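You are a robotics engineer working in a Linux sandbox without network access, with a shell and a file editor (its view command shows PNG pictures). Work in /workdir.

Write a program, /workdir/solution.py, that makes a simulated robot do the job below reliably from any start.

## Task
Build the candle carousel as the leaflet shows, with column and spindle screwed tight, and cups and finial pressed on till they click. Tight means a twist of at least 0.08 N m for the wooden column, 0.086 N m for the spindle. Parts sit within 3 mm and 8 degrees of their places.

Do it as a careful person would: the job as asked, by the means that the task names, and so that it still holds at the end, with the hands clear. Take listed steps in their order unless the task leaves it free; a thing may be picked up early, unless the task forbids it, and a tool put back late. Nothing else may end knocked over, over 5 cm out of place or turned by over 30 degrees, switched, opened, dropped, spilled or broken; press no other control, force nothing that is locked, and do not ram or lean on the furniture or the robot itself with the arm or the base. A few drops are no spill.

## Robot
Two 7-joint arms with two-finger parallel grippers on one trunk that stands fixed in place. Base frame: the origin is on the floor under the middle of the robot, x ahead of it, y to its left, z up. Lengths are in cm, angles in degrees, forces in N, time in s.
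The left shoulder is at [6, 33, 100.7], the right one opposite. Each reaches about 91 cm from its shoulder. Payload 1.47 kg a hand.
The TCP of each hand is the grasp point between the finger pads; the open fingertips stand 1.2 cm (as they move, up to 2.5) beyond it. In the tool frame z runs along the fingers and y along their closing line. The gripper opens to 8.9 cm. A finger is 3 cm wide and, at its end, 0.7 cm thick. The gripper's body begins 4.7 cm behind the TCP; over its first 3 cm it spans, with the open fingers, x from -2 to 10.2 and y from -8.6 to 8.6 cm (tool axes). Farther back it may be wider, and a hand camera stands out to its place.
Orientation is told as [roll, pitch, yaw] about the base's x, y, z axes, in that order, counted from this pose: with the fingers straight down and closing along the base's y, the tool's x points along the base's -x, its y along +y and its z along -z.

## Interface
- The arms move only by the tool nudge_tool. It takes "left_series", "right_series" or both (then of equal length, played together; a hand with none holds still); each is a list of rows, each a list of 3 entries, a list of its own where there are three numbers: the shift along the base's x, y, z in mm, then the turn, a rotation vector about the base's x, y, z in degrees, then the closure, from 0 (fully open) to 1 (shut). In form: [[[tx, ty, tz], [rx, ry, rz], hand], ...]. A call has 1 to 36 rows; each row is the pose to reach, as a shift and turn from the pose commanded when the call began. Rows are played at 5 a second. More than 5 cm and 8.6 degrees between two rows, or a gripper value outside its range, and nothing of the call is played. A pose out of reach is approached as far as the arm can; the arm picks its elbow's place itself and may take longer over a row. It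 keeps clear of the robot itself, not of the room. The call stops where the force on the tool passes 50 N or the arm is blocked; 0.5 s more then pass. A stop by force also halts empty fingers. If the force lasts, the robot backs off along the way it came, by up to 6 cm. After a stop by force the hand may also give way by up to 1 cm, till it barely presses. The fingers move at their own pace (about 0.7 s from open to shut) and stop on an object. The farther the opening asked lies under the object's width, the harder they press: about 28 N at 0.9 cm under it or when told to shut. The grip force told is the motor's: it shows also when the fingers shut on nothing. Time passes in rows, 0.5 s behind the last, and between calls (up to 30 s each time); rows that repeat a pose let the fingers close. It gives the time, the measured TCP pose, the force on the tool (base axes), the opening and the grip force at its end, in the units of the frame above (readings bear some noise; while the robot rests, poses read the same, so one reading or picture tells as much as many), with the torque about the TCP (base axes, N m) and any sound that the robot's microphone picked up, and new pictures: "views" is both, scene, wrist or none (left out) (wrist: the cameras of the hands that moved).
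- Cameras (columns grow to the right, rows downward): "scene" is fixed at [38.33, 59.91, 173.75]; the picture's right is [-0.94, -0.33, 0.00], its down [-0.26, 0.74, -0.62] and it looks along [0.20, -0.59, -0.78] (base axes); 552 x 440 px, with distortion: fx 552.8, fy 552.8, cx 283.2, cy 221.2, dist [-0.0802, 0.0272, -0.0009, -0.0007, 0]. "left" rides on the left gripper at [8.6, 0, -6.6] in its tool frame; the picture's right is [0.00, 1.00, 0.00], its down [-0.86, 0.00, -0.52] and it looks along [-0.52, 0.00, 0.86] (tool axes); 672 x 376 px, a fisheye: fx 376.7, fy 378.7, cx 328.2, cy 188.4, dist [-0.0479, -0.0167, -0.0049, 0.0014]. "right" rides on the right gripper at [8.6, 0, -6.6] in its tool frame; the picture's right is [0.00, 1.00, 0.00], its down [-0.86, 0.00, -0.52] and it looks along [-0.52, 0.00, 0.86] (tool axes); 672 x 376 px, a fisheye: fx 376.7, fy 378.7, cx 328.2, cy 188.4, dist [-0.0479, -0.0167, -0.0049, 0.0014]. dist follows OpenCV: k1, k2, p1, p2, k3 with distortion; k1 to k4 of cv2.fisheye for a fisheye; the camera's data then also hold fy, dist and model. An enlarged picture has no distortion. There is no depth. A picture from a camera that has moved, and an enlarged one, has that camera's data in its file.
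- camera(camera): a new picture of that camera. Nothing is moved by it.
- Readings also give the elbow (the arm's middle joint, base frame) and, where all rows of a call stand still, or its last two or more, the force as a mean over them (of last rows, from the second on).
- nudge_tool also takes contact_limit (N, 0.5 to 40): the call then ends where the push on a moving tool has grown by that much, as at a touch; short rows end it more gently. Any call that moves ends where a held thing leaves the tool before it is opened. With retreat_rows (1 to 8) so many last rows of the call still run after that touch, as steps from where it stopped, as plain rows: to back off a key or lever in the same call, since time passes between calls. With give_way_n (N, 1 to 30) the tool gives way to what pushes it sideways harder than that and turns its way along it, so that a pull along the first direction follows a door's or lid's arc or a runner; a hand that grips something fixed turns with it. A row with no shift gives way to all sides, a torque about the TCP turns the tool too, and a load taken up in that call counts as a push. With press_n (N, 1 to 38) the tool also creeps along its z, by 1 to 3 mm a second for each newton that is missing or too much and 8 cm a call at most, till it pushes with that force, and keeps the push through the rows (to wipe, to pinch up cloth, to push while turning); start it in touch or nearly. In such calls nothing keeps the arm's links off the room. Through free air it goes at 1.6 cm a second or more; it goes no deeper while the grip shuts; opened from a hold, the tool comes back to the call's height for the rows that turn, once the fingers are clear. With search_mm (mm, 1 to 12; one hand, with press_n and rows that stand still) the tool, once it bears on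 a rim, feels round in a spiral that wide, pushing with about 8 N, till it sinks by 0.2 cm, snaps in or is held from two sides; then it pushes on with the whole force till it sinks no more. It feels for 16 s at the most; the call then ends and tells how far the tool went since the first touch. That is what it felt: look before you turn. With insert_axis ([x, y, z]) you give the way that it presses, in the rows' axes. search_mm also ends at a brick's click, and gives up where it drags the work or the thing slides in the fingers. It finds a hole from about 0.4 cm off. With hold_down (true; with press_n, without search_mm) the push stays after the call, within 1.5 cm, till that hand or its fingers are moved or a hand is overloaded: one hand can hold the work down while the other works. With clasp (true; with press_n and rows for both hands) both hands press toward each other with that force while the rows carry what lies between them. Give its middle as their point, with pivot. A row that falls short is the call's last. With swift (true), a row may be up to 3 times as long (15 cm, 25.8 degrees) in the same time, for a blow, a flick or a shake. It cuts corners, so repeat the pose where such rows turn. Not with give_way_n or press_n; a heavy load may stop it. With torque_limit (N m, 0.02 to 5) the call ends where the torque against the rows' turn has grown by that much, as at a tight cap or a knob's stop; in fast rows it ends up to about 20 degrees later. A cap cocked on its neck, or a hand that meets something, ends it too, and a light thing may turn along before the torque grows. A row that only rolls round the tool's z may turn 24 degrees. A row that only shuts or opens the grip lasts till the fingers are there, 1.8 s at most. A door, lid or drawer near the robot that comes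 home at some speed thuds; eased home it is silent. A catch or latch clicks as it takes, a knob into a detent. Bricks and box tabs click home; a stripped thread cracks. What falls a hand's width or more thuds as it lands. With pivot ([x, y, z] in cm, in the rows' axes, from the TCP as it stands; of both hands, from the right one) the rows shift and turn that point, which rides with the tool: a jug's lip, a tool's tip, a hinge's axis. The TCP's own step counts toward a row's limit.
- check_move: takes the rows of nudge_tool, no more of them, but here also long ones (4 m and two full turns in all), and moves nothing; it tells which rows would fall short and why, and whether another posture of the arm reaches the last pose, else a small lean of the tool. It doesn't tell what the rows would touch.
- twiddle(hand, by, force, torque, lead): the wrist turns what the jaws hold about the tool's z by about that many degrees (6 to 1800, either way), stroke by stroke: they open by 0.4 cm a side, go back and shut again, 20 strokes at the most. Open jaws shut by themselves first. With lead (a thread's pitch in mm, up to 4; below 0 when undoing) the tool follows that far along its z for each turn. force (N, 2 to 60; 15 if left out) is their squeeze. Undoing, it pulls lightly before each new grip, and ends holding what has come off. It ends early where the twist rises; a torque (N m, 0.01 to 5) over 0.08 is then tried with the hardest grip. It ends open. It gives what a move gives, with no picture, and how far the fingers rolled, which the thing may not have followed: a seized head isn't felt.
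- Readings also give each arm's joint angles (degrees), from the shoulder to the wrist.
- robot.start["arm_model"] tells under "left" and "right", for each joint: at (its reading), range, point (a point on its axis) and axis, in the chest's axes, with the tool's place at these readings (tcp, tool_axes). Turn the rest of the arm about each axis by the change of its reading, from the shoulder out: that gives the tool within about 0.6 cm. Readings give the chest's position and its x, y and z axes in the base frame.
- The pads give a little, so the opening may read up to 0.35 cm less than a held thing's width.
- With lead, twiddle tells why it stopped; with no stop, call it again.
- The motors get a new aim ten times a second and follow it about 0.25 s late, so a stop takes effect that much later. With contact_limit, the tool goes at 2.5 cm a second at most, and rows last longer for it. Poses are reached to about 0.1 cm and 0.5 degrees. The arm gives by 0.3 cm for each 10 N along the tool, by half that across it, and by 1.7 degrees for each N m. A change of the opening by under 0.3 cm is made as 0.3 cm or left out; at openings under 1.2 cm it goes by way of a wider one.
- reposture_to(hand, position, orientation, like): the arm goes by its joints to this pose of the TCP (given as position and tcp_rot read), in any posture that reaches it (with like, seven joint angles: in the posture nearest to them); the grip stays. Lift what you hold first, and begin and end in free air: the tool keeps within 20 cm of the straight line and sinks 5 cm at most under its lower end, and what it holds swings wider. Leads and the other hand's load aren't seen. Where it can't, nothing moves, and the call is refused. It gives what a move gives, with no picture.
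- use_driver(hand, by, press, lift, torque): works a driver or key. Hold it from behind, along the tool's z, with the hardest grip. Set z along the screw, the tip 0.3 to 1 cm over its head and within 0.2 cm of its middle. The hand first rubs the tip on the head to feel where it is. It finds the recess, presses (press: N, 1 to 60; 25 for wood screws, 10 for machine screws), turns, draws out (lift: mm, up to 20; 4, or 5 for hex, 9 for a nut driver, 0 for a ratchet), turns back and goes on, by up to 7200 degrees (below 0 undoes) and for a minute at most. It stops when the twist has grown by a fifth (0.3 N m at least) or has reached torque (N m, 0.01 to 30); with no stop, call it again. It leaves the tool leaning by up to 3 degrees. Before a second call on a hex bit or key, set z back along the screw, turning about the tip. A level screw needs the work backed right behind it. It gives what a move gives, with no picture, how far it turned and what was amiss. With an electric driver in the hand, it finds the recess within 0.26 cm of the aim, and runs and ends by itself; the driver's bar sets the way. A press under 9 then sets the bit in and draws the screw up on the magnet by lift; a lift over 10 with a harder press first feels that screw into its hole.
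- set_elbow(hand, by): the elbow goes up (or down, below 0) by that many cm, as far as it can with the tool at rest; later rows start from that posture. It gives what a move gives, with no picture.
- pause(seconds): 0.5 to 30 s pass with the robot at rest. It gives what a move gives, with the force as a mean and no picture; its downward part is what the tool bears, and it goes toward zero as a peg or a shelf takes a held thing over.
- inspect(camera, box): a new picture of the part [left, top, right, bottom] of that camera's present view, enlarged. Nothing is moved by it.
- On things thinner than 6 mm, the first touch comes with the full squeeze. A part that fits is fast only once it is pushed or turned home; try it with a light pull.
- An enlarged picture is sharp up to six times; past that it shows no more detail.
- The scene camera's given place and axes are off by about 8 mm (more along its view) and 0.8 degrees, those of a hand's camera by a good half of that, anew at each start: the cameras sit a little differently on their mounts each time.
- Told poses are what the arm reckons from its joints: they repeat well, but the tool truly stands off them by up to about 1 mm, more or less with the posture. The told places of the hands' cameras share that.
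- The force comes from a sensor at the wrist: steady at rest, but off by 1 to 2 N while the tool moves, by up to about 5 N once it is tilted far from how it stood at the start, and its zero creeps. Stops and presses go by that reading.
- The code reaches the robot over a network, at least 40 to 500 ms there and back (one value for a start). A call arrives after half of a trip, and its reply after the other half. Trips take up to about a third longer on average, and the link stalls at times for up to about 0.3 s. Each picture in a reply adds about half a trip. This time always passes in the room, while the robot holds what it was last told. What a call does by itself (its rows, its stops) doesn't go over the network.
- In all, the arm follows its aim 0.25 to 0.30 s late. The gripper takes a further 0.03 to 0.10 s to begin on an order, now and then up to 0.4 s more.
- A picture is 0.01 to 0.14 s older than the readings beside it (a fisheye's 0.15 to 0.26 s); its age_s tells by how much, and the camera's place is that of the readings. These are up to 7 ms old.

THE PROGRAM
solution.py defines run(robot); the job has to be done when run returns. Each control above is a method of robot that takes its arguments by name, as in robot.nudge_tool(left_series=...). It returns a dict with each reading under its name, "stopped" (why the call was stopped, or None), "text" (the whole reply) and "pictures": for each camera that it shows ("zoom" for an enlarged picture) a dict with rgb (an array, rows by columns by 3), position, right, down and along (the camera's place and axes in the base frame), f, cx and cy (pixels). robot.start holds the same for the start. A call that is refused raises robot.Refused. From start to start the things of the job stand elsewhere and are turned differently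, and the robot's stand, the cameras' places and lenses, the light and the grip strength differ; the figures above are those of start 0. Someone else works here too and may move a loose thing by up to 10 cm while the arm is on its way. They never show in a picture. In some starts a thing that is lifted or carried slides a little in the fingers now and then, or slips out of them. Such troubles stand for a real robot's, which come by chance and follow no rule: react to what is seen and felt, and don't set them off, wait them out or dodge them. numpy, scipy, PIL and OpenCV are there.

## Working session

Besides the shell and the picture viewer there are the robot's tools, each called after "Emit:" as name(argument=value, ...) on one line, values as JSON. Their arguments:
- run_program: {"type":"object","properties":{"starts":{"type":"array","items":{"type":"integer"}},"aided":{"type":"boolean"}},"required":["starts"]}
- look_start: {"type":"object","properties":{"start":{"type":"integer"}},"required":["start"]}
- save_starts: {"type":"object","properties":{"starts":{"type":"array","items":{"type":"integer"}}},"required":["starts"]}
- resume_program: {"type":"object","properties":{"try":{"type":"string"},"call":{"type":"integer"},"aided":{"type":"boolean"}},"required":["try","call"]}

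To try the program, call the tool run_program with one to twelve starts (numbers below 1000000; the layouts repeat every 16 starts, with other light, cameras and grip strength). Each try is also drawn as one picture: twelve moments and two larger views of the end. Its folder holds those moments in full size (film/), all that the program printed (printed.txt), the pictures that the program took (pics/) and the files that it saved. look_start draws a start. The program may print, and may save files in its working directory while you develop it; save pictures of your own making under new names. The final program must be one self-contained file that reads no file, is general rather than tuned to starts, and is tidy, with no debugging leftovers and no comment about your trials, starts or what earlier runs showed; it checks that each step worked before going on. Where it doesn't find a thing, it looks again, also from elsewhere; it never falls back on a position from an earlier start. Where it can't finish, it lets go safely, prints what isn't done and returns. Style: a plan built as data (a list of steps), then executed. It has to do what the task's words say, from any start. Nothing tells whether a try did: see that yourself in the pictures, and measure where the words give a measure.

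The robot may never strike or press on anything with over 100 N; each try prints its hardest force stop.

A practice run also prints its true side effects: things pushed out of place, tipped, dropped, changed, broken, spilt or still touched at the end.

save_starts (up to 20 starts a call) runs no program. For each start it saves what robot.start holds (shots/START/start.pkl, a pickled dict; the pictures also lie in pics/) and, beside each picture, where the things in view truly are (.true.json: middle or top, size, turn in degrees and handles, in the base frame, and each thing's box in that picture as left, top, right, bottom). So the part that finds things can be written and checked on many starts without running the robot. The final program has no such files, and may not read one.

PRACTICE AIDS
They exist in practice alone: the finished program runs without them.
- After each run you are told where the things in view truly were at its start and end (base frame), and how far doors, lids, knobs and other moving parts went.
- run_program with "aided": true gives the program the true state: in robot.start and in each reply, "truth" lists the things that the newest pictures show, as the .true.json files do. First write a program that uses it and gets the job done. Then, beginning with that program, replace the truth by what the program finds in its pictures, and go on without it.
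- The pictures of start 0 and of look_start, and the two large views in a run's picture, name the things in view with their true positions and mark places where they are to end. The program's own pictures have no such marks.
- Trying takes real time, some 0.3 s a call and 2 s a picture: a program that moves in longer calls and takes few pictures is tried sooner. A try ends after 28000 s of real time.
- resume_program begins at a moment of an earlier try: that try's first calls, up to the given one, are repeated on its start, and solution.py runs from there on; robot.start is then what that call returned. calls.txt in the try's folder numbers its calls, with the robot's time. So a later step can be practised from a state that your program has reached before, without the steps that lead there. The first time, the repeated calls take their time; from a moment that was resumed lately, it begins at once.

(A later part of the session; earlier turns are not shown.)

Emit:
run_program(starts=[96,97,98,99,100,101,102,103,104,105], aided=false)

```text
start 96: the program ran to its end; ended at 1183 s after 456 calls; force stops 0; side effects: none; picture: runs/032_start96/film.png
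truly, at the start (base frame, cm): carousel base middle [70.4, -8.4, 75.6], turned -88.0 degrees; slim candle middle [74.9, 12.8, 78.4], turned -93.0 degrees; wooden tree middle [60.4, 8.6, 77.2], turned -83.0 degrees; slim candle middle [75.1, 17.7, 78.4], turned -93.0 degrees; wooden tree middle [54.3, 17.0, 77.2], turned -115.0 degrees; slim candle middle [75.4, 22.7, 78.4], turned -93.0 degrees; wooden tree middle [61.5, 18.3, 77.2], turned -76.0 degrees; scalloped disc middle [82.1, -35.3, 74.4], turned -90.0 degrees; vane hub middle [74.1, -25.7, 75.7], turned -88.0 degrees; vane middle [56.6, -44.4, 76.6], turned -81.0 degrees; vane middle [62.1, -43.5, 76.6], turned -81.0 degrees; vane middle [67.5, -42.7, 76.6], turned -81.0 degrees; vane middle [54.8, -32.9, 76.6], turned 99.0 degrees; vane middle [60.3, -32.1, 76.6], turned 99.0 degrees; vane middle [65.7, -31.2, 76.6], turned 99.0 degrees; candle cup middle [69.5, 13.0, 76.6], turned -93.0 degrees
truly, at the end (base frame, cm): carousel base middle [59.1, -3.5, 75.6], turned -67.0 degrees; slim candle middle [65.5, -0.7, 80.1], turned -158.0 degrees; wooden tree middle [54.0, -5.7, 78.4], turned -29.0 degrees; slim candle middle [53.5, 0.7, 80.1], turned -81.0 degrees; wooden tree middle [59.8, 2.0, 78.4], turned -137.0 degrees; slim candle middle [58.3, -10.4, 80.1], turned 55.0 degrees; wooden tree middle [63.6, -6.8, 78.4], turned -98.0 degrees; scalloped disc middle [59.1, -3.5, 84.5], turned -45.0 degrees; vane hub middle [59.1, -3.5, 97.6], turned -52.0 degrees; vane middle [61.8, 3.3, 97.5], turned 68.0 degrees; vane middle [54.6, 2.3, 97.5], turned 128.0 degrees; vane middle [51.8, -4.5, 97.5], turned -172.0 degrees; vane middle [66.4, -2.5, 97.5], turned 8.0 degrees; vane middle [63.6, -9.3,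 97.5], turned -52.0 degrees; vane middle [56.3, -10.3, 97.5], turned -112.0 degrees; candle cup middle [65.5, -0.7, 76.4], turned 173.0 degrees
hub: the hub is not where it was
The carousel is built.

start 97: the program ran to its end; ended at 1277 s after 477 calls; force stops 0; side effects: none; picture: runs/032_start97/film.png
truly, at the start (base frame, cm): carousel base middle [73.0, -7.2, 75.6], turned -88.0 degrees; slim candle middle [72.1, 11.8, 78.4], turned -90.0 degrees; wooden tree middle [54.4, 5.1, 77.2], turned -110.0 degrees; slim candle middle [72.0, 16.8, 78.4], turned -90.0 degrees; wooden tree middle [54.0, 12.9, 77.2], turned -103.0 degrees; slim candle middle [72.0, 21.8, 78.4], turned -90.0 degrees; wooden tree middle [59.4, 24.4, 77.2], turned -115.0 degrees; scalloped disc middle [78.2, -40.5, 74.4], turned -115.0 degrees; vane hub middle [78.3, -26.9, 75.7], turned -75.0 degrees; vane middle [53.9, -39.7, 76.6], turned -111.0 degrees; vane middle [59.0, -41.6, 76.6], turned -111.0 degrees; vane middle [64.1, -43.6, 76.6], turned -111.0 degrees; vane middle [58.1, -28.8, 76.6], turned 69.0 degrees; vane middle [63.2, -30.8, 76.6], turned 69.0 degrees; vane middle [68.3, -32.8, 76.6], turned 69.0 degrees; candle cup middle [66.7, 11.7, 76.6], turned -90.0 degrees
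truly, at the end (base frame, cm): carousel base middle [59.3, -2.5, 75.6], turned -73.0 degrees; slim candle middle [66.0, -0.4, 80.1], turned 152.0 degrees; wooden tree middle [60.6, 3.0, 78.4], turned -108.0 degrees; slim candle middle [54.2, 2.3, 80.1], turned -152.0 degrees; wooden tree middle [54.0, -4.1, 78.4], turned -117.0 degrees; slim candle middle [57.7, -9.2, 80.1], turned -162.0 degrees; wooden tree middle [63.4, -6.3, 78.4], turned -144.0 degrees; scalloped disc middle [59.4, -2.4, 84.5], turned -43.0 degrees; vane hub middle [59.3, -2.5, 97.6], turned -46.0 degrees; vane middle [52.2, -4.2, 97.5], turned -166.0 degrees; vane middle [57.3, -9.5, 97.5], turned -106.0 degrees; vane middle [64.4, -7.8, 97.5], turned -46.0 degrees; vane middle [54.2, 2.8, 97.5], turned 134.0 degrees; vane middle [61.4, 4.6, 97.5], turned 74.0 degrees; vane middle [66.5, -0.7, 97.5], turned 14.0 degrees; candle cup middle [66.0, -0.5, 76.4], turned -178.0 degrees
cup 3: the cup has slipped out of the left hand
The carousel is built.

start 98: the program ran to its end; ended at 1202 s after 449 calls; force stops 1, the hardest at 50 N; side effects: none; picture: runs/032_start98/film.png
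truly, at the start (base frame, cm): carousel base middle [68.6, -8.0, 75.6], turned -112.0 degrees; slim candle middle [73.3, 10.1, 78.4], turned -109.0 degrees; wooden tree middle [57.2, 8.2, 77.2], turned -66.0 degrees; slim candle middle [74.9, 14.9, 78.4], turned -109.0 degrees; wooden tree middle [57.8, 14.8, 77.2], turned -79.0 degrees; slim candle middle [76.5, 19.6, 78.4], turned -109.0 degrees; wooden tree middle [56.2, 21.0, 77.2], turned -61.0 degrees; scalloped disc middle [74.5, -40.2, 74.4], turned -77.0 degrees; vane hub middle [78.2, -26.4, 75.7], turned -99.0 degrees; vane middle [54.6, -40.1, 76.6], turned -96.0 degrees; vane middle [60.0, -40.7, 76.6], turned -96.0 degrees; vane middle [65.5, -41.3, 76.6], turned -96.0 degrees; vane middle [55.8, -28.5, 76.6], turned 84.0 degrees; vane middle [61.3, -29.1, 76.6], turned 84.0 degrees; vane middle [66.8, -29.8, 76.6], turned 84.0 degrees; candle cup middle [68.2, 11.9, 76.6], turned -109.0 degrees
truly, at the end (base frame, cm): carousel base middle [60.0, -2.9, 75.6], turned -89.0 degrees; slim candle middle [67.0, -2.8, 80.1], turned 162.0 degrees; wooden tree middle [62.7, 2.0, 78.4], turned -21.0 degrees; slim candle middle [56.5, 3.1, 80.1], turned -118.0 degrees; wooden tree middle [62.9, -7.7, 78.4], turned -93.0 degrees; slim candle middle [56.6, -9.0, 80.1], turned -12.0 degrees; wooden tree middle [54.4, -3.0, 78.4], turned -86.0 degrees; scalloped disc middle [60.0, -2.9, 84.5], turned -23.0 degrees; vane hub middle [60.0, -2.9, 97.6], turned -74.0 degrees; vane middle [54.9, -8.1, 97.5], turned -134.0 degrees; vane middle [62.0, -9.9, 97.5], turned -74.0 degrees; vane middle [67.1, -4.7, 97.5], turned -14.0 degrees; vane middle [52.9, -1.0, 97.5], turned 166.0 degrees; vane middle [58.0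, 4.2, 97.5], turned 106.0 degrees; vane middle [65.1, 2.4, 97.5], turned 46.0 degrees; candle cup middle [67.0, -2.8, 76.4], turned 178.0 degrees
hub: the hub has slipped out of the right hand
The carousel is built.

start 99: the program ran to its end; ended at 1275 s after 450 calls; force stops 0; side effects: none; picture: runs/032_start99/film.png
truly, at the start (base frame, cm): carousel base middle [65.7, -6.6, 75.6], turned -93.0 degrees; slim candle middle [79.3, 11.1, 78.4], turned -60.0 degrees; wooden tree middle [55.1, 7.8, 77.2], turned -123.0 degrees; slim candle middle [76.8, 15.5, 78.4], turned -60.0 degrees; wooden tree middle [54.1, 14.9, 77.2], turned -80.0 degrees; slim candle middle [74.3, 19.8, 78.4], turned -60.0 degrees; wooden tree middle [55.6, 19.9, 77.2], turned -97.0 degrees; scalloped disc middle [76.4, -36.6, 74.4], turned -72.0 degrees; vane hub middle [81.5, -25.9, 75.7], turned -72.0 degrees; vane middle [57.5, -43.0, 76.6], turned -83.0 degrees; vane middle [62.9, -42.3, 76.6], turned -83.0 degrees; vane middle [68.4, -41.7, 76.6], turned -83.0 degrees; vane middle [56.1, -31.5, 76.6], turned 97.0 degrees; vane middle [61.5, -30.8, 76.6], turned 97.0 degrees; vane middle [67.0, -30.2, 76.6], turned 97.0 degrees; candle cup middle [74.6, 8.4, 76.6], turned -60.0 degrees
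truly, at the end (base frame, cm): carousel base middle [60.3, -2.4, 75.6], turned -73.0 degrees; slim candle middle [67.0, -0.3, 80.1], turned -117.0 degrees; wooden tree middle [61.5, 3.0, 78.4], turned -89.0 degrees; slim candle middle [55.1, 2.3, 80.1], turned -57.0 degrees; wooden tree middle [64.4, -6.2, 78.4], turned -107.0 degrees; slim candle middle [58.8, -9.3, 80.1], turned -42.0 degrees; wooden tree middle [55.0, -4.1, 78.4], turned 176.0 degrees; scalloped disc middle [60.3, -2.5, 84.5], turned -86.0 degrees; vane hub middle [60.3, -2.4, 97.6], turned -47.0 degrees; vane middle [62.5, 4.6, 97.5], turned 73.0 degrees; vane middle [55.3, 3.0, 97.5], turned 133.0 degrees; vane middle [53.1, -4.0, 97.5], turned -167.0 degrees; vane middle [67.5, -0.8, 97.5], turned 13.0 degrees; vane middle [65.3, -7.8, 97.5], turned -47.0 degrees; vane middle [58.2, -9.4, 97.5], turned -107.0 degrees; candle cup middle [67.0, -0.4, 76.4], turned -72.0 degrees
hub: the hub has slipped out of the right hand
The carousel is built.

start 100: the program ran to its end; ended at 1342 s after 461 calls; force stops 0; side effects: none; picture: runs/032_start100/film.png
truly, at the start (base frame, cm): carousel base middle [65.1, -9.6, 75.6], turned -90.0 degrees; slim candle middle [74.9, 11.2, 78.4], turned -86.0 degrees; wooden tree middle [62.3, 6.9, 77.2], turned -117.0 degrees; slim candle middle [74.5, 16.2, 78.4], turned -86.0 degrees; wooden tree middle [54.0, 5.9, 77.2], turned -110.0 degrees; slim candle middle [74.2, 21.1, 78.4], turned -86.0 degrees; wooden tree middle [55.3, 13.9, 77.2], turned -99.0 degrees; scalloped disc middle [78.4, -41.4, 74.4], turned -92.0 degrees; vane hub middle [74.7, -25.5, 75.7], turned -96.0 degrees; vane middle [56.1, -43.3, 76.6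], turned -88.0 degrees; vane middle [61.6, -43.1, 76.6], turned -88.0 degrees; vane middle [67.1, -42.8, 76.6], turned -88.0 degrees; vane middle [55.6, -31.7, 76.6], turned 92.0 degrees; vane middle [61.1, -31.5, 76.6], turned 92.0 degrees; vane middle [66.6, -31.3, 76.6], turned 92.0 degrees; candle cup middle [69.5, 10.8, 76.6], turned -86.0 degrees
truly, at the end (base frame, cm): carousel base middle [59.2, -2.1, 75.6], turned -95.0 degrees; slim candle middle [66.2, -2.7, 80.1], turned 178.0 degrees; wooden tree middle [61.6, -7.2, 78.4], turned 101.0 degrees; slim candle middle [56.2, 4.3, 80.1], turned -171.0 degrees; wooden tree middle [53.6, -1.6, 78.4], turned -129.0 degrees; slim candle middle [55.2, -7.8, 80.1], turned -61.0 degrees; wooden tree middle [62.4, 2.5, 78.4], turned -119.0 degrees; scalloped disc middle [59.3, -2.1, 84.5], turned -15.0 degrees; vane hub middle [59.2, -2.1, 97.6], turned -76.0 degrees; vane middle [54.0, -7.3, 97.5], turned -135.0 degrees; vane middle [61.1, -9.2, 97.5], turned -76.0 degrees; vane middle [66.3, -4.1, 97.5], turned -16.0 degrees; vane middle [52.2, -0.1, 97.5], turned 164.0 degrees; vane middle [57.4, 5.0, 97.5], turned 104.0 degrees; vane middle [64.5, 3.0, 97.5], turned 44.0 degrees; candle cup middle [66.2, -2.7, 76.4], turned 175.0 degrees
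base within reach: the base is not where it was
cup 1: the cup does not sit right
The carousel is built.

start 101: the program ran to its end; ended at 1209 s after 453 calls; force stops 0; side effects: none; picture: runs/032_start101/film.png
truly, at the start (base frame, cm): carousel base middle [68.7, -8.8, 75.6], turned -98.0 degrees; slim candle middle [74.4, 12.9, 78.4], turned -93.0 degrees; wooden tree middle [56.9, 7.2, 77.2], turned -70.0 degrees; slim candle middle [74.6, 17.9, 78.4], turned -93.0 degrees; wooden tree middle [62.5, 5.4, 77.2], turned -110.0 degrees; slim candle middle [74.9, 22.9, 78.4], turned -93.0 degrees; wooden tree middle [59.1, 13.7, 77.2], turned -63.0 degrees; scalloped disc middle [78.1, -38.1, 74.4], turned -117.0 degrees; vane hub middle [83.7, -27.2, 75.7], turned -104.0 degrees; vane middle [56.4, -39.2, 76.6], turned -86.0 degrees; vane middle [61.9, -38.8, 76.6], turned -86.0 degrees; vane middle [67.4, -38.5, 76.6], turned -86.0 degrees; vane middle [55.6, -27.6, 76.6], turned 94.0 degrees; vane middle [61.1, -27.3, 76.6], turned 94.0 degrees; vane middle [66.6, -26.9, 76.6], turned 94.0 degrees; candle cup middle [69.0, 13.2, 76.6], turned -93.0 degrees
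truly, at the end (base frame, cm): carousel base middle [60.3, -1.8, 75.6], turned -79.0 degrees; slim candle middle [67.2, -0.4, 80.1], turned -174.0 degrees; wooden tree middle [62.1, 3.5, 78.4], turned -75.0 degrees; slim candle middle [55.7, 3.5, 80.1], turned -91.0 degrees; wooden tree middle [64.0, -6.0, 78.4], turned -41.0 degrees; slim candle middle [58.1, -8.4, 80.1], turned -48.0 degrees; wooden tree middle [54.8, -2.9, 78.4], turned -98.0 degrees; scalloped disc middle [60.4, -1.8, 84.5], turned -41.0 degrees; vane hub middle [60.3, -1.8, 97.6], turned -72.0 degrees; vane middle [55.4, -7.3, 97.5], turned -132.0 degrees; vane middle [62.6, -8.8, 97.5], turned -72.0 degrees; vane middle [67.5, -3.3, 97.5], turned -12.0 degrees; vane middle [53.1, -0.3, 97.5], turned 168.0 degrees; vane middle [58.0, 5.2, 97.5], turned 108.0 degrees; vane middle [65.2, 3.7, 97.5], turned 48.0 degrees; candle cup middle [67.2, -0.4, 76.4], turned 174.0 degrees
The carousel is built.

start 102: the program ran to its end; ended at 1207 s after 457 calls; force stops 0; side effects: none; picture: runs/032_start102/film.png
truly, at the start (base frame, cm): carousel base middle [73.6, -8.4, 75.6], turned -89.0 degrees; slim candle middle [75.8, 13.8, 78.4], turned -77.0 degrees; wooden tree middle [54.9, 2.7, 77.2], turned -71.0 degrees; slim candle middle [74.7, 18.7, 78.4], turned -77.0 degrees; wooden tree middle [61.5, 7.7, 77.2], turned -91.0 degrees; slim candle middle [73.6, 23.6, 78.4], turned -77.0 degrees; wooden tree middle [59.7, 17.7, 77.2], turned -93.0 degrees; scalloped disc middle [77.9, -37.6, 74.4], turned -79.0 degrees; vane hub middle [78.2, -25.5, 75.7], turned -78.0 degrees; vane middle [55.5, -41.8, 76.6], turned -91.0 degrees; vane middle [61.0, -41.9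, 76.6], turned -91.0 degrees; vane middle [66.5, -42.0, 76.6], turned -91.0 degrees; vane middle [55.7, -30.2, 76.6], turned 89.0 degrees; vane middle [61.2, -30.3, 76.6], turned 89.0 degrees; vane middle [66.7, -30.4, 76.6], turned 89.0 degrees; candle cup middle [70.5, 12.7, 76.6], turned -77.0 degrees
truly, at the end (base frame, cm): carousel base middle [60.5, -1.7, 75.6], turned -80.0 degrees; slim candle middle [67.4, -0.5, 80.1], turned 177.0 degrees; wooden tree middle [62.4, 3.6, 78.4], turned -76.0 degrees; slim candle middle [56.0, 3.7, 80.1], turned -79.0 degrees; wooden tree middle [64.1, -6.0, 78.4], turned -111.0 degrees; slim candle middle [58.0, -8.2, 80.1], turned 132.0 degrees; wooden tree middle [55.0, -2.6, 78.4], turned -128.0 degrees; scalloped disc middle [60.5, -1.6, 84.5], turned -13.0 degrees; vane hub middle [60.5, -1.6, 97.6], turned -50.0 degrees; vane middle [65.2, -7.2, 97.5], turned -50.0 degrees; vane middle [67.7, -0.3, 97.5], turned 10.0 degrees; vane middle [62.9, 5.3, 97.5], turned 70.0 degrees; vane middle [58.0, -8.5, 97.5], turned -110.0 degrees; vane middle [53.2, -2.9, 97.5], turned -170.0 degrees; vane middle [55.7, 4.0, 97.5], turned 130.0 degrees; candle cup middle [67.4, -0.5, 76.4], turned 172.0 degrees
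hub: the hub is not where it was
The carousel is built.

start 103: the program ran to its end; ended at 1206 s after 462 calls; force stops 0; side effects: none; picture: runs/032_start103/film.png
truly, at the start (base frame, cm): carousel base middle [65.4, -9.2, 75.6], turned -102.0 degrees; slim candle middle [74.3, 7.3, 78.4], turned -84.0 degrees; wooden tree middle [60.7, 8.4, 77.2], turned -54.0 degrees; slim candle middle [73.8, 12.3, 78.4], turned -84.0 degrees; wooden tree middle [53.1, 11.4, 77.2], turned -85.0 degrees; slim candle middle [73.3, 17.2, 78.4], turned -84.0 degrees; wooden tree middle [57.5, 19.9, 77.2], turned -84.0 degrees; scalloped disc middle [80.1, -40.2, 74.4], turned -100.0 degrees; vane hub middle [82.9, -27.7, 75.7], turned -99.0 degrees; vane middle [57.2, -43.0, 76.6], turned -82.0 degrees; vane middle [62.7, -42.3, 76.6], turned -82.0 degrees; vane middle [68.1, -41.6, 76.6], turned -82.0 degrees; vane middle [55.7, -31.5, 76.6], turned 98.0 degrees; vane middle [61.1, -30.8, 76.6], turned 98.0 degrees; vane middle [66.6, -30.1, 76.6], turned 98.0 degrees; candle cup middle [68.9, 6.8, 76.6], turned -84.0 degrees
truly, at the end (base frame, cm): carousel base middle [60.3, -3.6, 75.6], turned -82.0 degrees; slim candle middle [67.2, -2.6, 80.1], turned -173.0 degrees; wooden tree middle [63.7, -8.0, 78.4], turned -16.0 degrees; slim candle middle [55.9, 1.9, 80.1], turned -82.0 degrees; wooden tree middle [54.7, -4.5, 78.4], turned -92.0 degrees; slim candle middle [57.7, -10.1, 80.1], turned -37.0 degrees; wooden tree middle [62.3, 1.5, 78.4], turned -106.0 degrees; scalloped disc middle [60.2, -3.6, 84.5], turned -74.0 degrees; vane hub middle [60.3, -3.6, 97.6], turned -78.0 degrees; vane middle [54.8, -8.5, 97.5], turned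 -138.0 degrees; vane middle [61.8, -10.8, 97.5], turned -78.0 degrees; vane middle [67.2, -6.0, 97.5], turned -19.0 degrees; vane middle [53.3, -1.3, 97.5], turned 161.0 degrees; vane middle [58.8, 3.6, 97.5], turned 102.0 degrees; vane middle [65.8, 1.2, 97.5], turned 42.0 degrees; candle cup middle [67.2, -2.6, 76.4], turned 172.0 degrees
finial: the finial did not come between the fingers
The carousel is built.

start 104: the program ran to its end; ended at 1414 s after 481 calls; force stops 0; side effects: none; picture: runs/032_start104/film.png
truly, at the start (base frame, cm): carousel base middle [71.6, -9.8, 75.6], turned -98.0 degrees; slim candle middle [75.0, 13.1, 78.4], turned -82.0 degrees; wooden tree middle [55.1, 4.8, 77.2], turned -104.0 degrees; slim candle middle [74.3, 18.0, 78.4], turned -82.0 degrees; wooden tree middle [62.6, 5.2, 77.2], turned -79.0 degrees; slim candle middle [73.6, 23.0, 78.4], turned -82.0 degrees; wooden tree middle [56.5, 15.1, 77.2], turned -83.0 degrees; scalloped disc middle [76.2, -40.3, 74.4], turned -115.0 degrees; vane hub middle [78.3, -26.9, 75.7], turned -75.0 degrees; vane middle [55.7, -44.2, 76.6], turned -89.0 degrees; vane middle [61.2, -44.0, 76.6], turned -89.0 degrees; vane middle [66.7, -43.9, 76.6], turned -89.0 degrees; vane middle [55.5, -32.6, 76.6], turned 91.0 degrees; vane middle [61.0, -32.4, 76.6], turned 91.0 degrees; vane middle [66.5, -32.3, 76.6], turned 91.0 degrees; candle cup middle [69.6, 12.3, 76.6], turned -82.0 degrees
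truly, at the end (base frame, cm): carousel base middle [60.3, -2.7, 75.6], turned -78.0 degrees; slim candle middle [67.1, -1.2, 80.1], turned -170.0 degrees; wooden tree middle [54.9, -3.9, 78.4], turned -91.0 degrees; slim candle middle [55.6, 2.4, 80.1], turned -93.0 degrees; wooden tree middle [64.1, -6.8, 78.4], turned -7.0 degrees; slim candle middle [58.2, -9.5, 80.2], turned 134.0 degrees; wooden tree middle [62.0, 2.6, 78.4], turned -99.0 degrees; scalloped disc middle [60.4, -2.7, 84.5], turned -41.0 degrees; vane hub middle [60.3, -2.7, 97.6], turned -41.0 degrees; vane middle [53.4, -5.0, 97.5], turned -161.0 degrees; vane middle [58.9, -9.9, 97.5], turned -101.0 degrees; vane middle [65.8, -7.5, 97.5], turned -41.0 degrees; vane middle [54.8, 2.2, 97.5], turned 139.0 degrees; vane middle [61.8, 4.5, 97.5], turned 79.0 degrees; vane middle [67.3, -0.3, 97.5], turned 19.0 degrees; candle cup middle [67.1, -1.2, 76.4], turned 177.0 degrees
cup 1: the cup does not sit right
The carousel is built.

start 105: the program ran to its end; ended at 1281 s after 452 calls; force stops 0; side effects: none; picture: runs/032_start105/film.png
truly, at the start (base frame, cm): carousel base middle [72.6, -9.2, 75.6], turned -95.0 degrees; slim candle middle [80.0, 10.8, 78.4], turned -75.0 degrees; wooden tree middle [53.5, -1.6, 77.2], turned -104.0 degrees; slim candle middle [78.6, 15.6, 78.4], turned -75.0 degrees; wooden tree middle [62.6, 5.3, 77.2], turned -66.0 degrees; slim candle middle [77.3, 20.5, 78.4], turned -75.0 degrees; wooden tree middle [60.5, 14.9, 77.2], turned -105.0 degrees; scalloped disc middle [76.5, -38.2, 74.4], turned -100.0 degrees; vane hub middle [77.1, -25.8, 75.7], turned -83.0 degrees; vane middle [54.2, -41.0, 76.6], turned -93.0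 degrees; vane middle [59.7, -41.3, 76.6], turned -93.0 degrees; vane middle [65.2, -41.6, 76.6], turned -93.0 degrees; vane middle [54.9, -29.4, 76.6], turned 87.0 degrees; vane middle [60.4, -29.7, 76.6], turned 87.0 degrees; vane middle [65.9, -30.0, 76.6], turned 87.0 degrees; candle cup middle [74.8, 9.4, 76.6], turned -75.0 degrees
truly, at the end (base frame, cm): carousel base middle [59.5, -2.6, 75.6], turned -75.0 degrees; slim candle middle [66.3, -0.8, 80.1], turned -135.0 degrees; wooden tree middle [60.9, 2.8, 78.4], turned -104.0 degrees; slim candle middle [54.6, 2.3, 80.1], turned -72.0 degrees; wooden tree middle [54.1, -4.0, 78.4], turned -35.0 degrees; slim candle middle [57.7, -9.3, 80.1], turned -42.0 degrees; wooden tree middle [63.5, -6.5, 78.4], turned -119.0 degrees; scalloped disc middle [59.5, -2.5, 84.5], turned -102.0 degrees; vane hub middle [59.5, -2.5, 97.6], turned -50.0 degrees; vane middle [52.2, -3.8, 97.5], turned -170.0 degrees; vane middle [56.9, -9.4, 97.5], turned -110.0 degrees; vane middle [64.1, -8.2, 97.5], turned -50.0 degrees; vane middle [54.8, 3.1, 97.5], turned 130.0 degrees; vane middle [62.0, 4.3, 97.5], turned 70.0 degrees; vane middle [66.7, -1.3, 97.5], turned 10.0 degrees; candle cup middle [66.3, -0.7, 76.4], turned -89.0 degrees
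The carousel is built.
```

```bash
cd /workdir && cp solution.py dev/final_032.py && ls runs/032_start104/pics | tail -4; ls runs/032_start104/film; cat > dev/last.py <<'E'
import sys,glob
from PIL import Image, ImageDraw
ds=sorted(glob.glob('/workdir/runs/'+sys.argv[1]+'_*'),key=lambda d:int(d.split('start')[-1]))
W,H=320,240; n=len(ds); cols=4
M=Image.new('RGB',(W*cols,H*((n+cols-1)//cols)))
for i,d in enumerate(ds):
    p=sorted(glob.glob(d+'/pics/*zoom*.png')+glob.glob(d+'/pics/*zoom*.jpg'))[-1]
    im=Image.open(p).convert('RGB'); im.thumbnail((W,H)); ImageDraw.Draw(im).text((3,3),d.split('_')[-1],fill='yellow'); M.paste(im,(W*(i%cols),H*(i//cols)))
M.save('/workdir/pics/m.png')
E
python3 dev/last.py 032
```

```text
526_zoom.json
526_zoom.png
538_zoom.json
538_zoom.png
00_0s.png
01_39s.png
02_80s.png
03_132s.png
04_192s.png
05_271s.png
06_383s.png
07_532s.png
08_814s.png
09_1036s.png
10_1214s.png
11_1414s.png
```

View /workdir/pics/m.png

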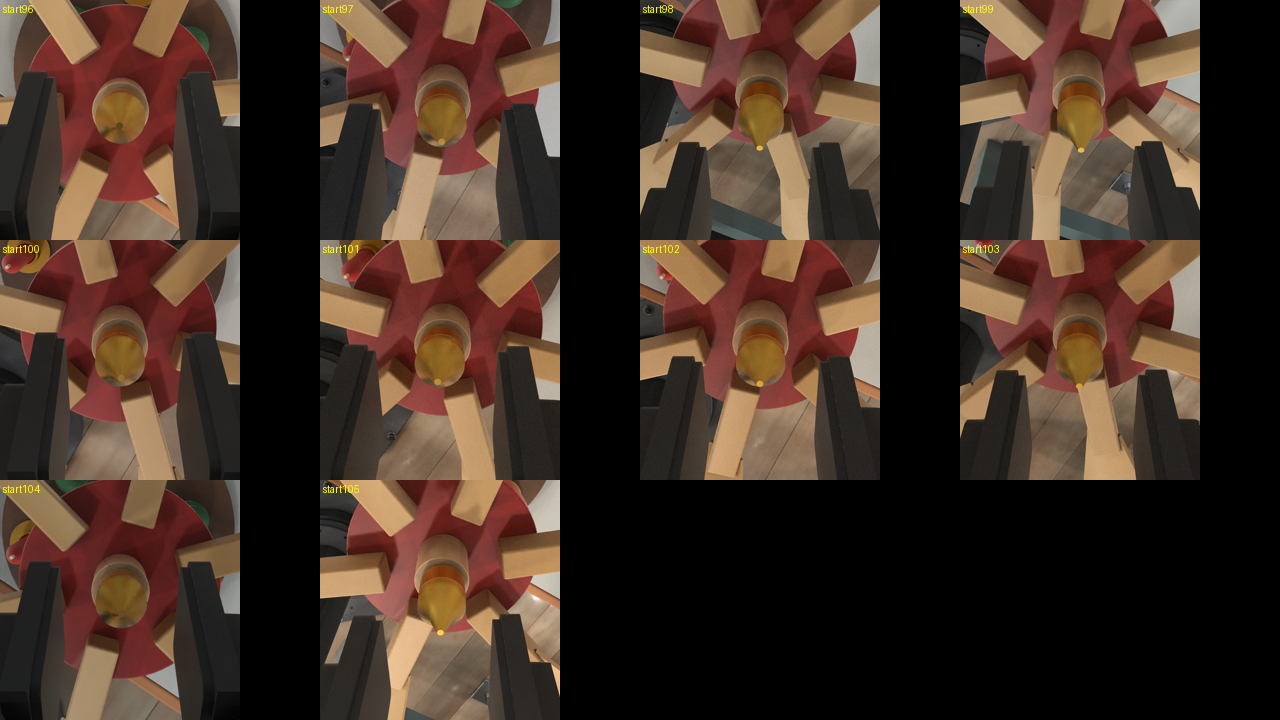

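```bash
cd /workdir && sed -n 100,190p runs/032_start104/calls.txt | awk '{printf "%s:%s:%s ", $1,$2,substr($4,1,3)}'; echo; ls runs/032_start104/pics/*.png | xargs -n1 basename | tr '\n' ' ' | sed 's/_zoom.png//g'; echo;  sed -n 100,190p runs/032_start100/calls.txt | awk '{printf "%s:%s:%s ", $1,$2,substr($4,1,3)}'; echo; ls runs/032_start100/pics/*.png | xargs -n1 basename | tr '\n' ' ' | sed 's/_zoom.png//g'; grep -c . runs/032_start104/calls.txt; grep twiddle runs/032_start10[04]/calls.txt
```

```text
100:255.4:nud 101:256.9:nud 102:259.4:nud 103:259.9:ins 104:268.5:nud 105:270.6:nud 106:279.3:nud 107:279.7:ins 108:281.7:nud 109:284.3:nud 110:286.2:nud 111:288.3:nud 112:289.8:nud 113:292.3:nud 114:297.3:nud 115:297.7:ins 116:301.9:nud 117:302.3:ins 118:312.0:nud 119:319.5:nud 120:320.0:ins 121:321.5:nud 122:324.2:nud 123:325.7:nud 124:327.6:nud 125:331.7:nud 126:333.7:nud 127:334.2:ins 128:335.0:ins 129:337.7:nud 130:339.0:nud 131:342.3:nud 132:344.1:nud 133:344.4:ins 134:362.3:nud 135:363.9:nud 136:365.6:nud 137:367.2:nud 138:368.7:nud 139:370.2:nud 140:371.7:nud 141:373.2:nud 142:374.8:nud 143:376.5:nud 144:378.0:nud 145:379.6:nud 146:381.1:nud 147:382.6:nud 148:385.1:nud 149:385.5:ins 150:388.6:nud 151:389.1:ins 152:390.7:nud 153:393.3:nud 154:394.8:nud 155:396.4:nud 156:397.9:nud 157:399.5:nud 158:401.2:nud 159:402.8:nud 160:404.4:nud 161:405.9:nud 162:407.4:nud 163:408.9:nud 164:410.5:nud 165:412.0:nud 166:413.6:nud 167:416.1:nud 168:416.5:ins 169:422.6:nud 170:423.0:ins 171:425.1:nud 172:427.6:nud 173:429.3:nud 174:431.2:nud 175:435.4:nud 176:437.4:nud 177:437.8:ins 178:438.6:ins 179:441.2:nud 180:442.3:nud 181:445.7:nud 182:447.4:nud 183:447.8:ins 184:465.8:nud 185:467.3:nud 186:468.8:nud 187:470.4:nud 188:472.0:nud 189:473.6:nud 190:475.1:nud 
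000_left.png 000_right.png 000_scene.png 006 008 011 014 017 019 022 025 028 033 036 039 042 045 048 050 056 066 069 073 082 083 090 092 101 102 107 112 114 122 124 129 134 139 148 151 155 162 163 169 187 189 207 209 217 218 223 235 237 245 246 251 266 269 276 277 286 289 297 298 303 307 311 318 319 331 333 341 342 349 351 358 359 364 369 371 378 379 385 390 397 398 404 406 414 415 423 425 433 434 440 442 449 450 456 460 467 468 474 476 483 484 490 498 500 507 508 515 518 525 526 538 
100:259.0:nud 101:259.3:ins 102:267.9:nud 103:269.8:nud 104:278.3:nud 105:278.7:ins 106:280.8:nud 107:283.3:nud 108:284.8:nud 109:286.6:nud 110:288.1:nud 111:290.6:nud 112:295.7:nud 113:296.1:ins 114:300.2:nud 115:300.5:ins 116:309.5:nud 117:317.2:nud 118:317.5:ins 119:319.0:nud 120:321.5:nud 121:322.9:nud 122:324.9:nud 123:328.6:nud 124:330.5:nud 125:330.8:ins 126:331.4:ins 127:334.1:nud 128:335.2:nud 129:338.6:nud 130:340.2:nud 131:340.6:ins 132:358.6:nud 133:360.1:nud 134:361.6:nud 135:363.0:nud 136:364.6:nud 137:366.2:nud 138:367.6:nud 139:369.1:nud 140:370.6:nud 141:372.2:nud 142:373.7:nud 143:375.1:nud 144:376.6:nud 145:378.2:nud 146:380.6:nud 147:380.9:ins 148:383.9:nud 149:384.2:ins 150:386.1:nud 151:388.7:nud 152:390.1:nud 153:391.6:nud 154:393.1:nud 155:394.6:nud 156:396.1:nud 157:397.6:nud 158:399.1:nud 159:400.6:nud 160:403.2:nud 161:403.5:ins 162:409.7:nud 163:410.0:ins 164:412.0:nud 165:414.5:nud 166:416.0:nud 167:417.9:nud 168:421.9:nud 169:423.8:nud 170:424.2:ins 171:424.9:ins 172:427.4:nud 173:428.5:nud 174:431.6:nud 175:433.2:nud 176:433.5:ins 177:451.4:nud 178:452.9:nud 179:454.4:nud 180:455.9:nud 181:457.4:nud 182:458.9:nud 183:460.4:nud 184:461.9:nud 185:463.4:nud 186:465.9:nud 187:466.2:ins 188:472.9:nud 189:473.2:ins 190:475.1:nud 
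000_left.png 000_right.png 000_scene.png 006 008 011 014 017 019 022 025 028 032 035 038 040 043 046 048 054 056 059 064 072 073 079 085 088 096 097 103 107 110 118 119 124 129 134 143 146 150 157 158 164 182 184 197 199 207 208 213 225 227 235 236 241 252 254 262 263 272 275 283 284 290 293 301 302 314 316 324 325 332 334 341 342 347 352 354 361 362 367 371 376 383 384 390 392 400 401 407 409 416 417 424 426 433 434 440 443 451 452 458 460 467 468 475 477 484 485 491 494 502 503 514 481
runs/032_start100/calls.txt:226 630.3 s twiddle
runs/032_start100/calls.txt:262 784.1 s twiddle
runs/032_start100/calls.txt:263 852.6 s twiddle
runs/032_start100/calls.txt:264 872.3 s twiddle
runs/032_start104/calls.txt:236 653.6 s twiddle
runs/032_start104/calls.txt:275 814.4 s twiddle
runs/032_start104/calls.txt:276 882.9 s twiddle
runs/032_start104/calls.txt:277 902.6 s twiddle
```

```bash
cd /workdir && for d in runs/029_*; do echo $d $(awk '/== step 11/,/== step 14/' $d/printed.txt | grep -E "^   (lo|up|fe|pu|pressed)|^==" | sed 's/== step.*/|/' | tr -s ' \n' ' '); done; python3 - <<'E'
from PIL import Image, ImageDraw
L=[('104',n) for n in (163,169,187,189,207)]+[('100',n) for n in (158,164,182,184,197)]
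M=Image.new('RGB',(5*300,2*300))
for i,(s,n) in enumerate(L):
    im=Image.open(f'runs/032_start{s}/pics/{n:03d}_zoom.png').convert('RGB'); im.thumbnail((300,300)); ImageDraw.Draw(im).text((3,3),f'{s} {n}',fill='yellow'); M.paste(im,(300*(i%5),300*(i//5)))
M.save('pics/m.png')
E
```

```text
runs/029_start40 | lo 0.94 lo 0.86 up 0.88 fe 0.61 pressed 25 | lo 1.11 lo 0.79 up 0.8 fe 0.58 pressed 17 | lo 0.93 lo 0.87 up 0.84 fe 0.58 pressed 17 |
runs/029_start41 | lo 1.02 lo 0.88 up 0.89 fe 0.51 pressed 17 | lo 1.14 lo 0.93 up 0.97 fe 0.66 pressed 17 | lo 0.87 lo 0.86 up 0.9 fe 0.4 pressed 17 |
runs/029_start42 | lo 1.03 lo 0.99 up 0.98 fe 0.59 pressed 17 | lo 0.94 lo 0.93 up 0.92 fe 0.49 pressed 17 | lo 0.86 lo 0.73 up 0.78 fe 0.42 pressed 17 |
runs/029_start43 | lo 0.94 lo 0.79 up 0.81 fe 0.42 pressed 17 | lo 0.99 lo 0.77 up 0.79 fe 0.63 pressed 17 | lo 0.95 lo 0.71 pressed 17 |
runs/029_start44 | lo 0.95 lo 0.82 up 0.82 fe 0.53 pressed 17 | lo 0.91 lo 0.87 up 0.92 fe 0.52 pressed 17 | lo 1.08 lo 0.99 up 0.96 fe 0.59 pressed 17 |
runs/029_start45 | lo 0.94 lo 0.87 up 0.87 fe 0.54 pressed 25 | lo 0.95 lo 0.79 up 0.84 fe 0.35 pressed 25 | lo 0.88 lo 0.85 up 0.93 fe 0.41 pressed 17 |
runs/029_start46 | lo 0.93 lo 0.86 up 0.85 fe 0.46 pressed 21 | lo 0.92 lo 0.91 up 0.92 fe 0.54 pressed 17 | lo 0.87 lo 0.75 up 0.73 fe 0.45 pressed 25 |
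runs/029_start47 | lo 0.91 lo 0.82 up 0.83 fe 0.52 pressed 25 | lo 0.97 lo 0.78 up 0.78 fe 0.52 pressed 17 | lo 1.03 lo 1.05 up 1.07 fe 0.56 pressed 25 |
runs/029_start48 | lo 0.88 lo 0.82 up 0.88 fe 0.53 pressed 21 | lo 0.98 lo 0.94 up 0.87 fe 0.47 pressed 17 | lo 0.89 lo 0.71 pressed 21 |
runs/029_start53 | lo 0.93 lo 0.87 up 0.87 fe 0.49 pressed 17 | lo 1.04 lo 0.9 up 0.92 fe 0.66 pressed 17 | lo 0.87 lo 0.72 pressed 17 |
```

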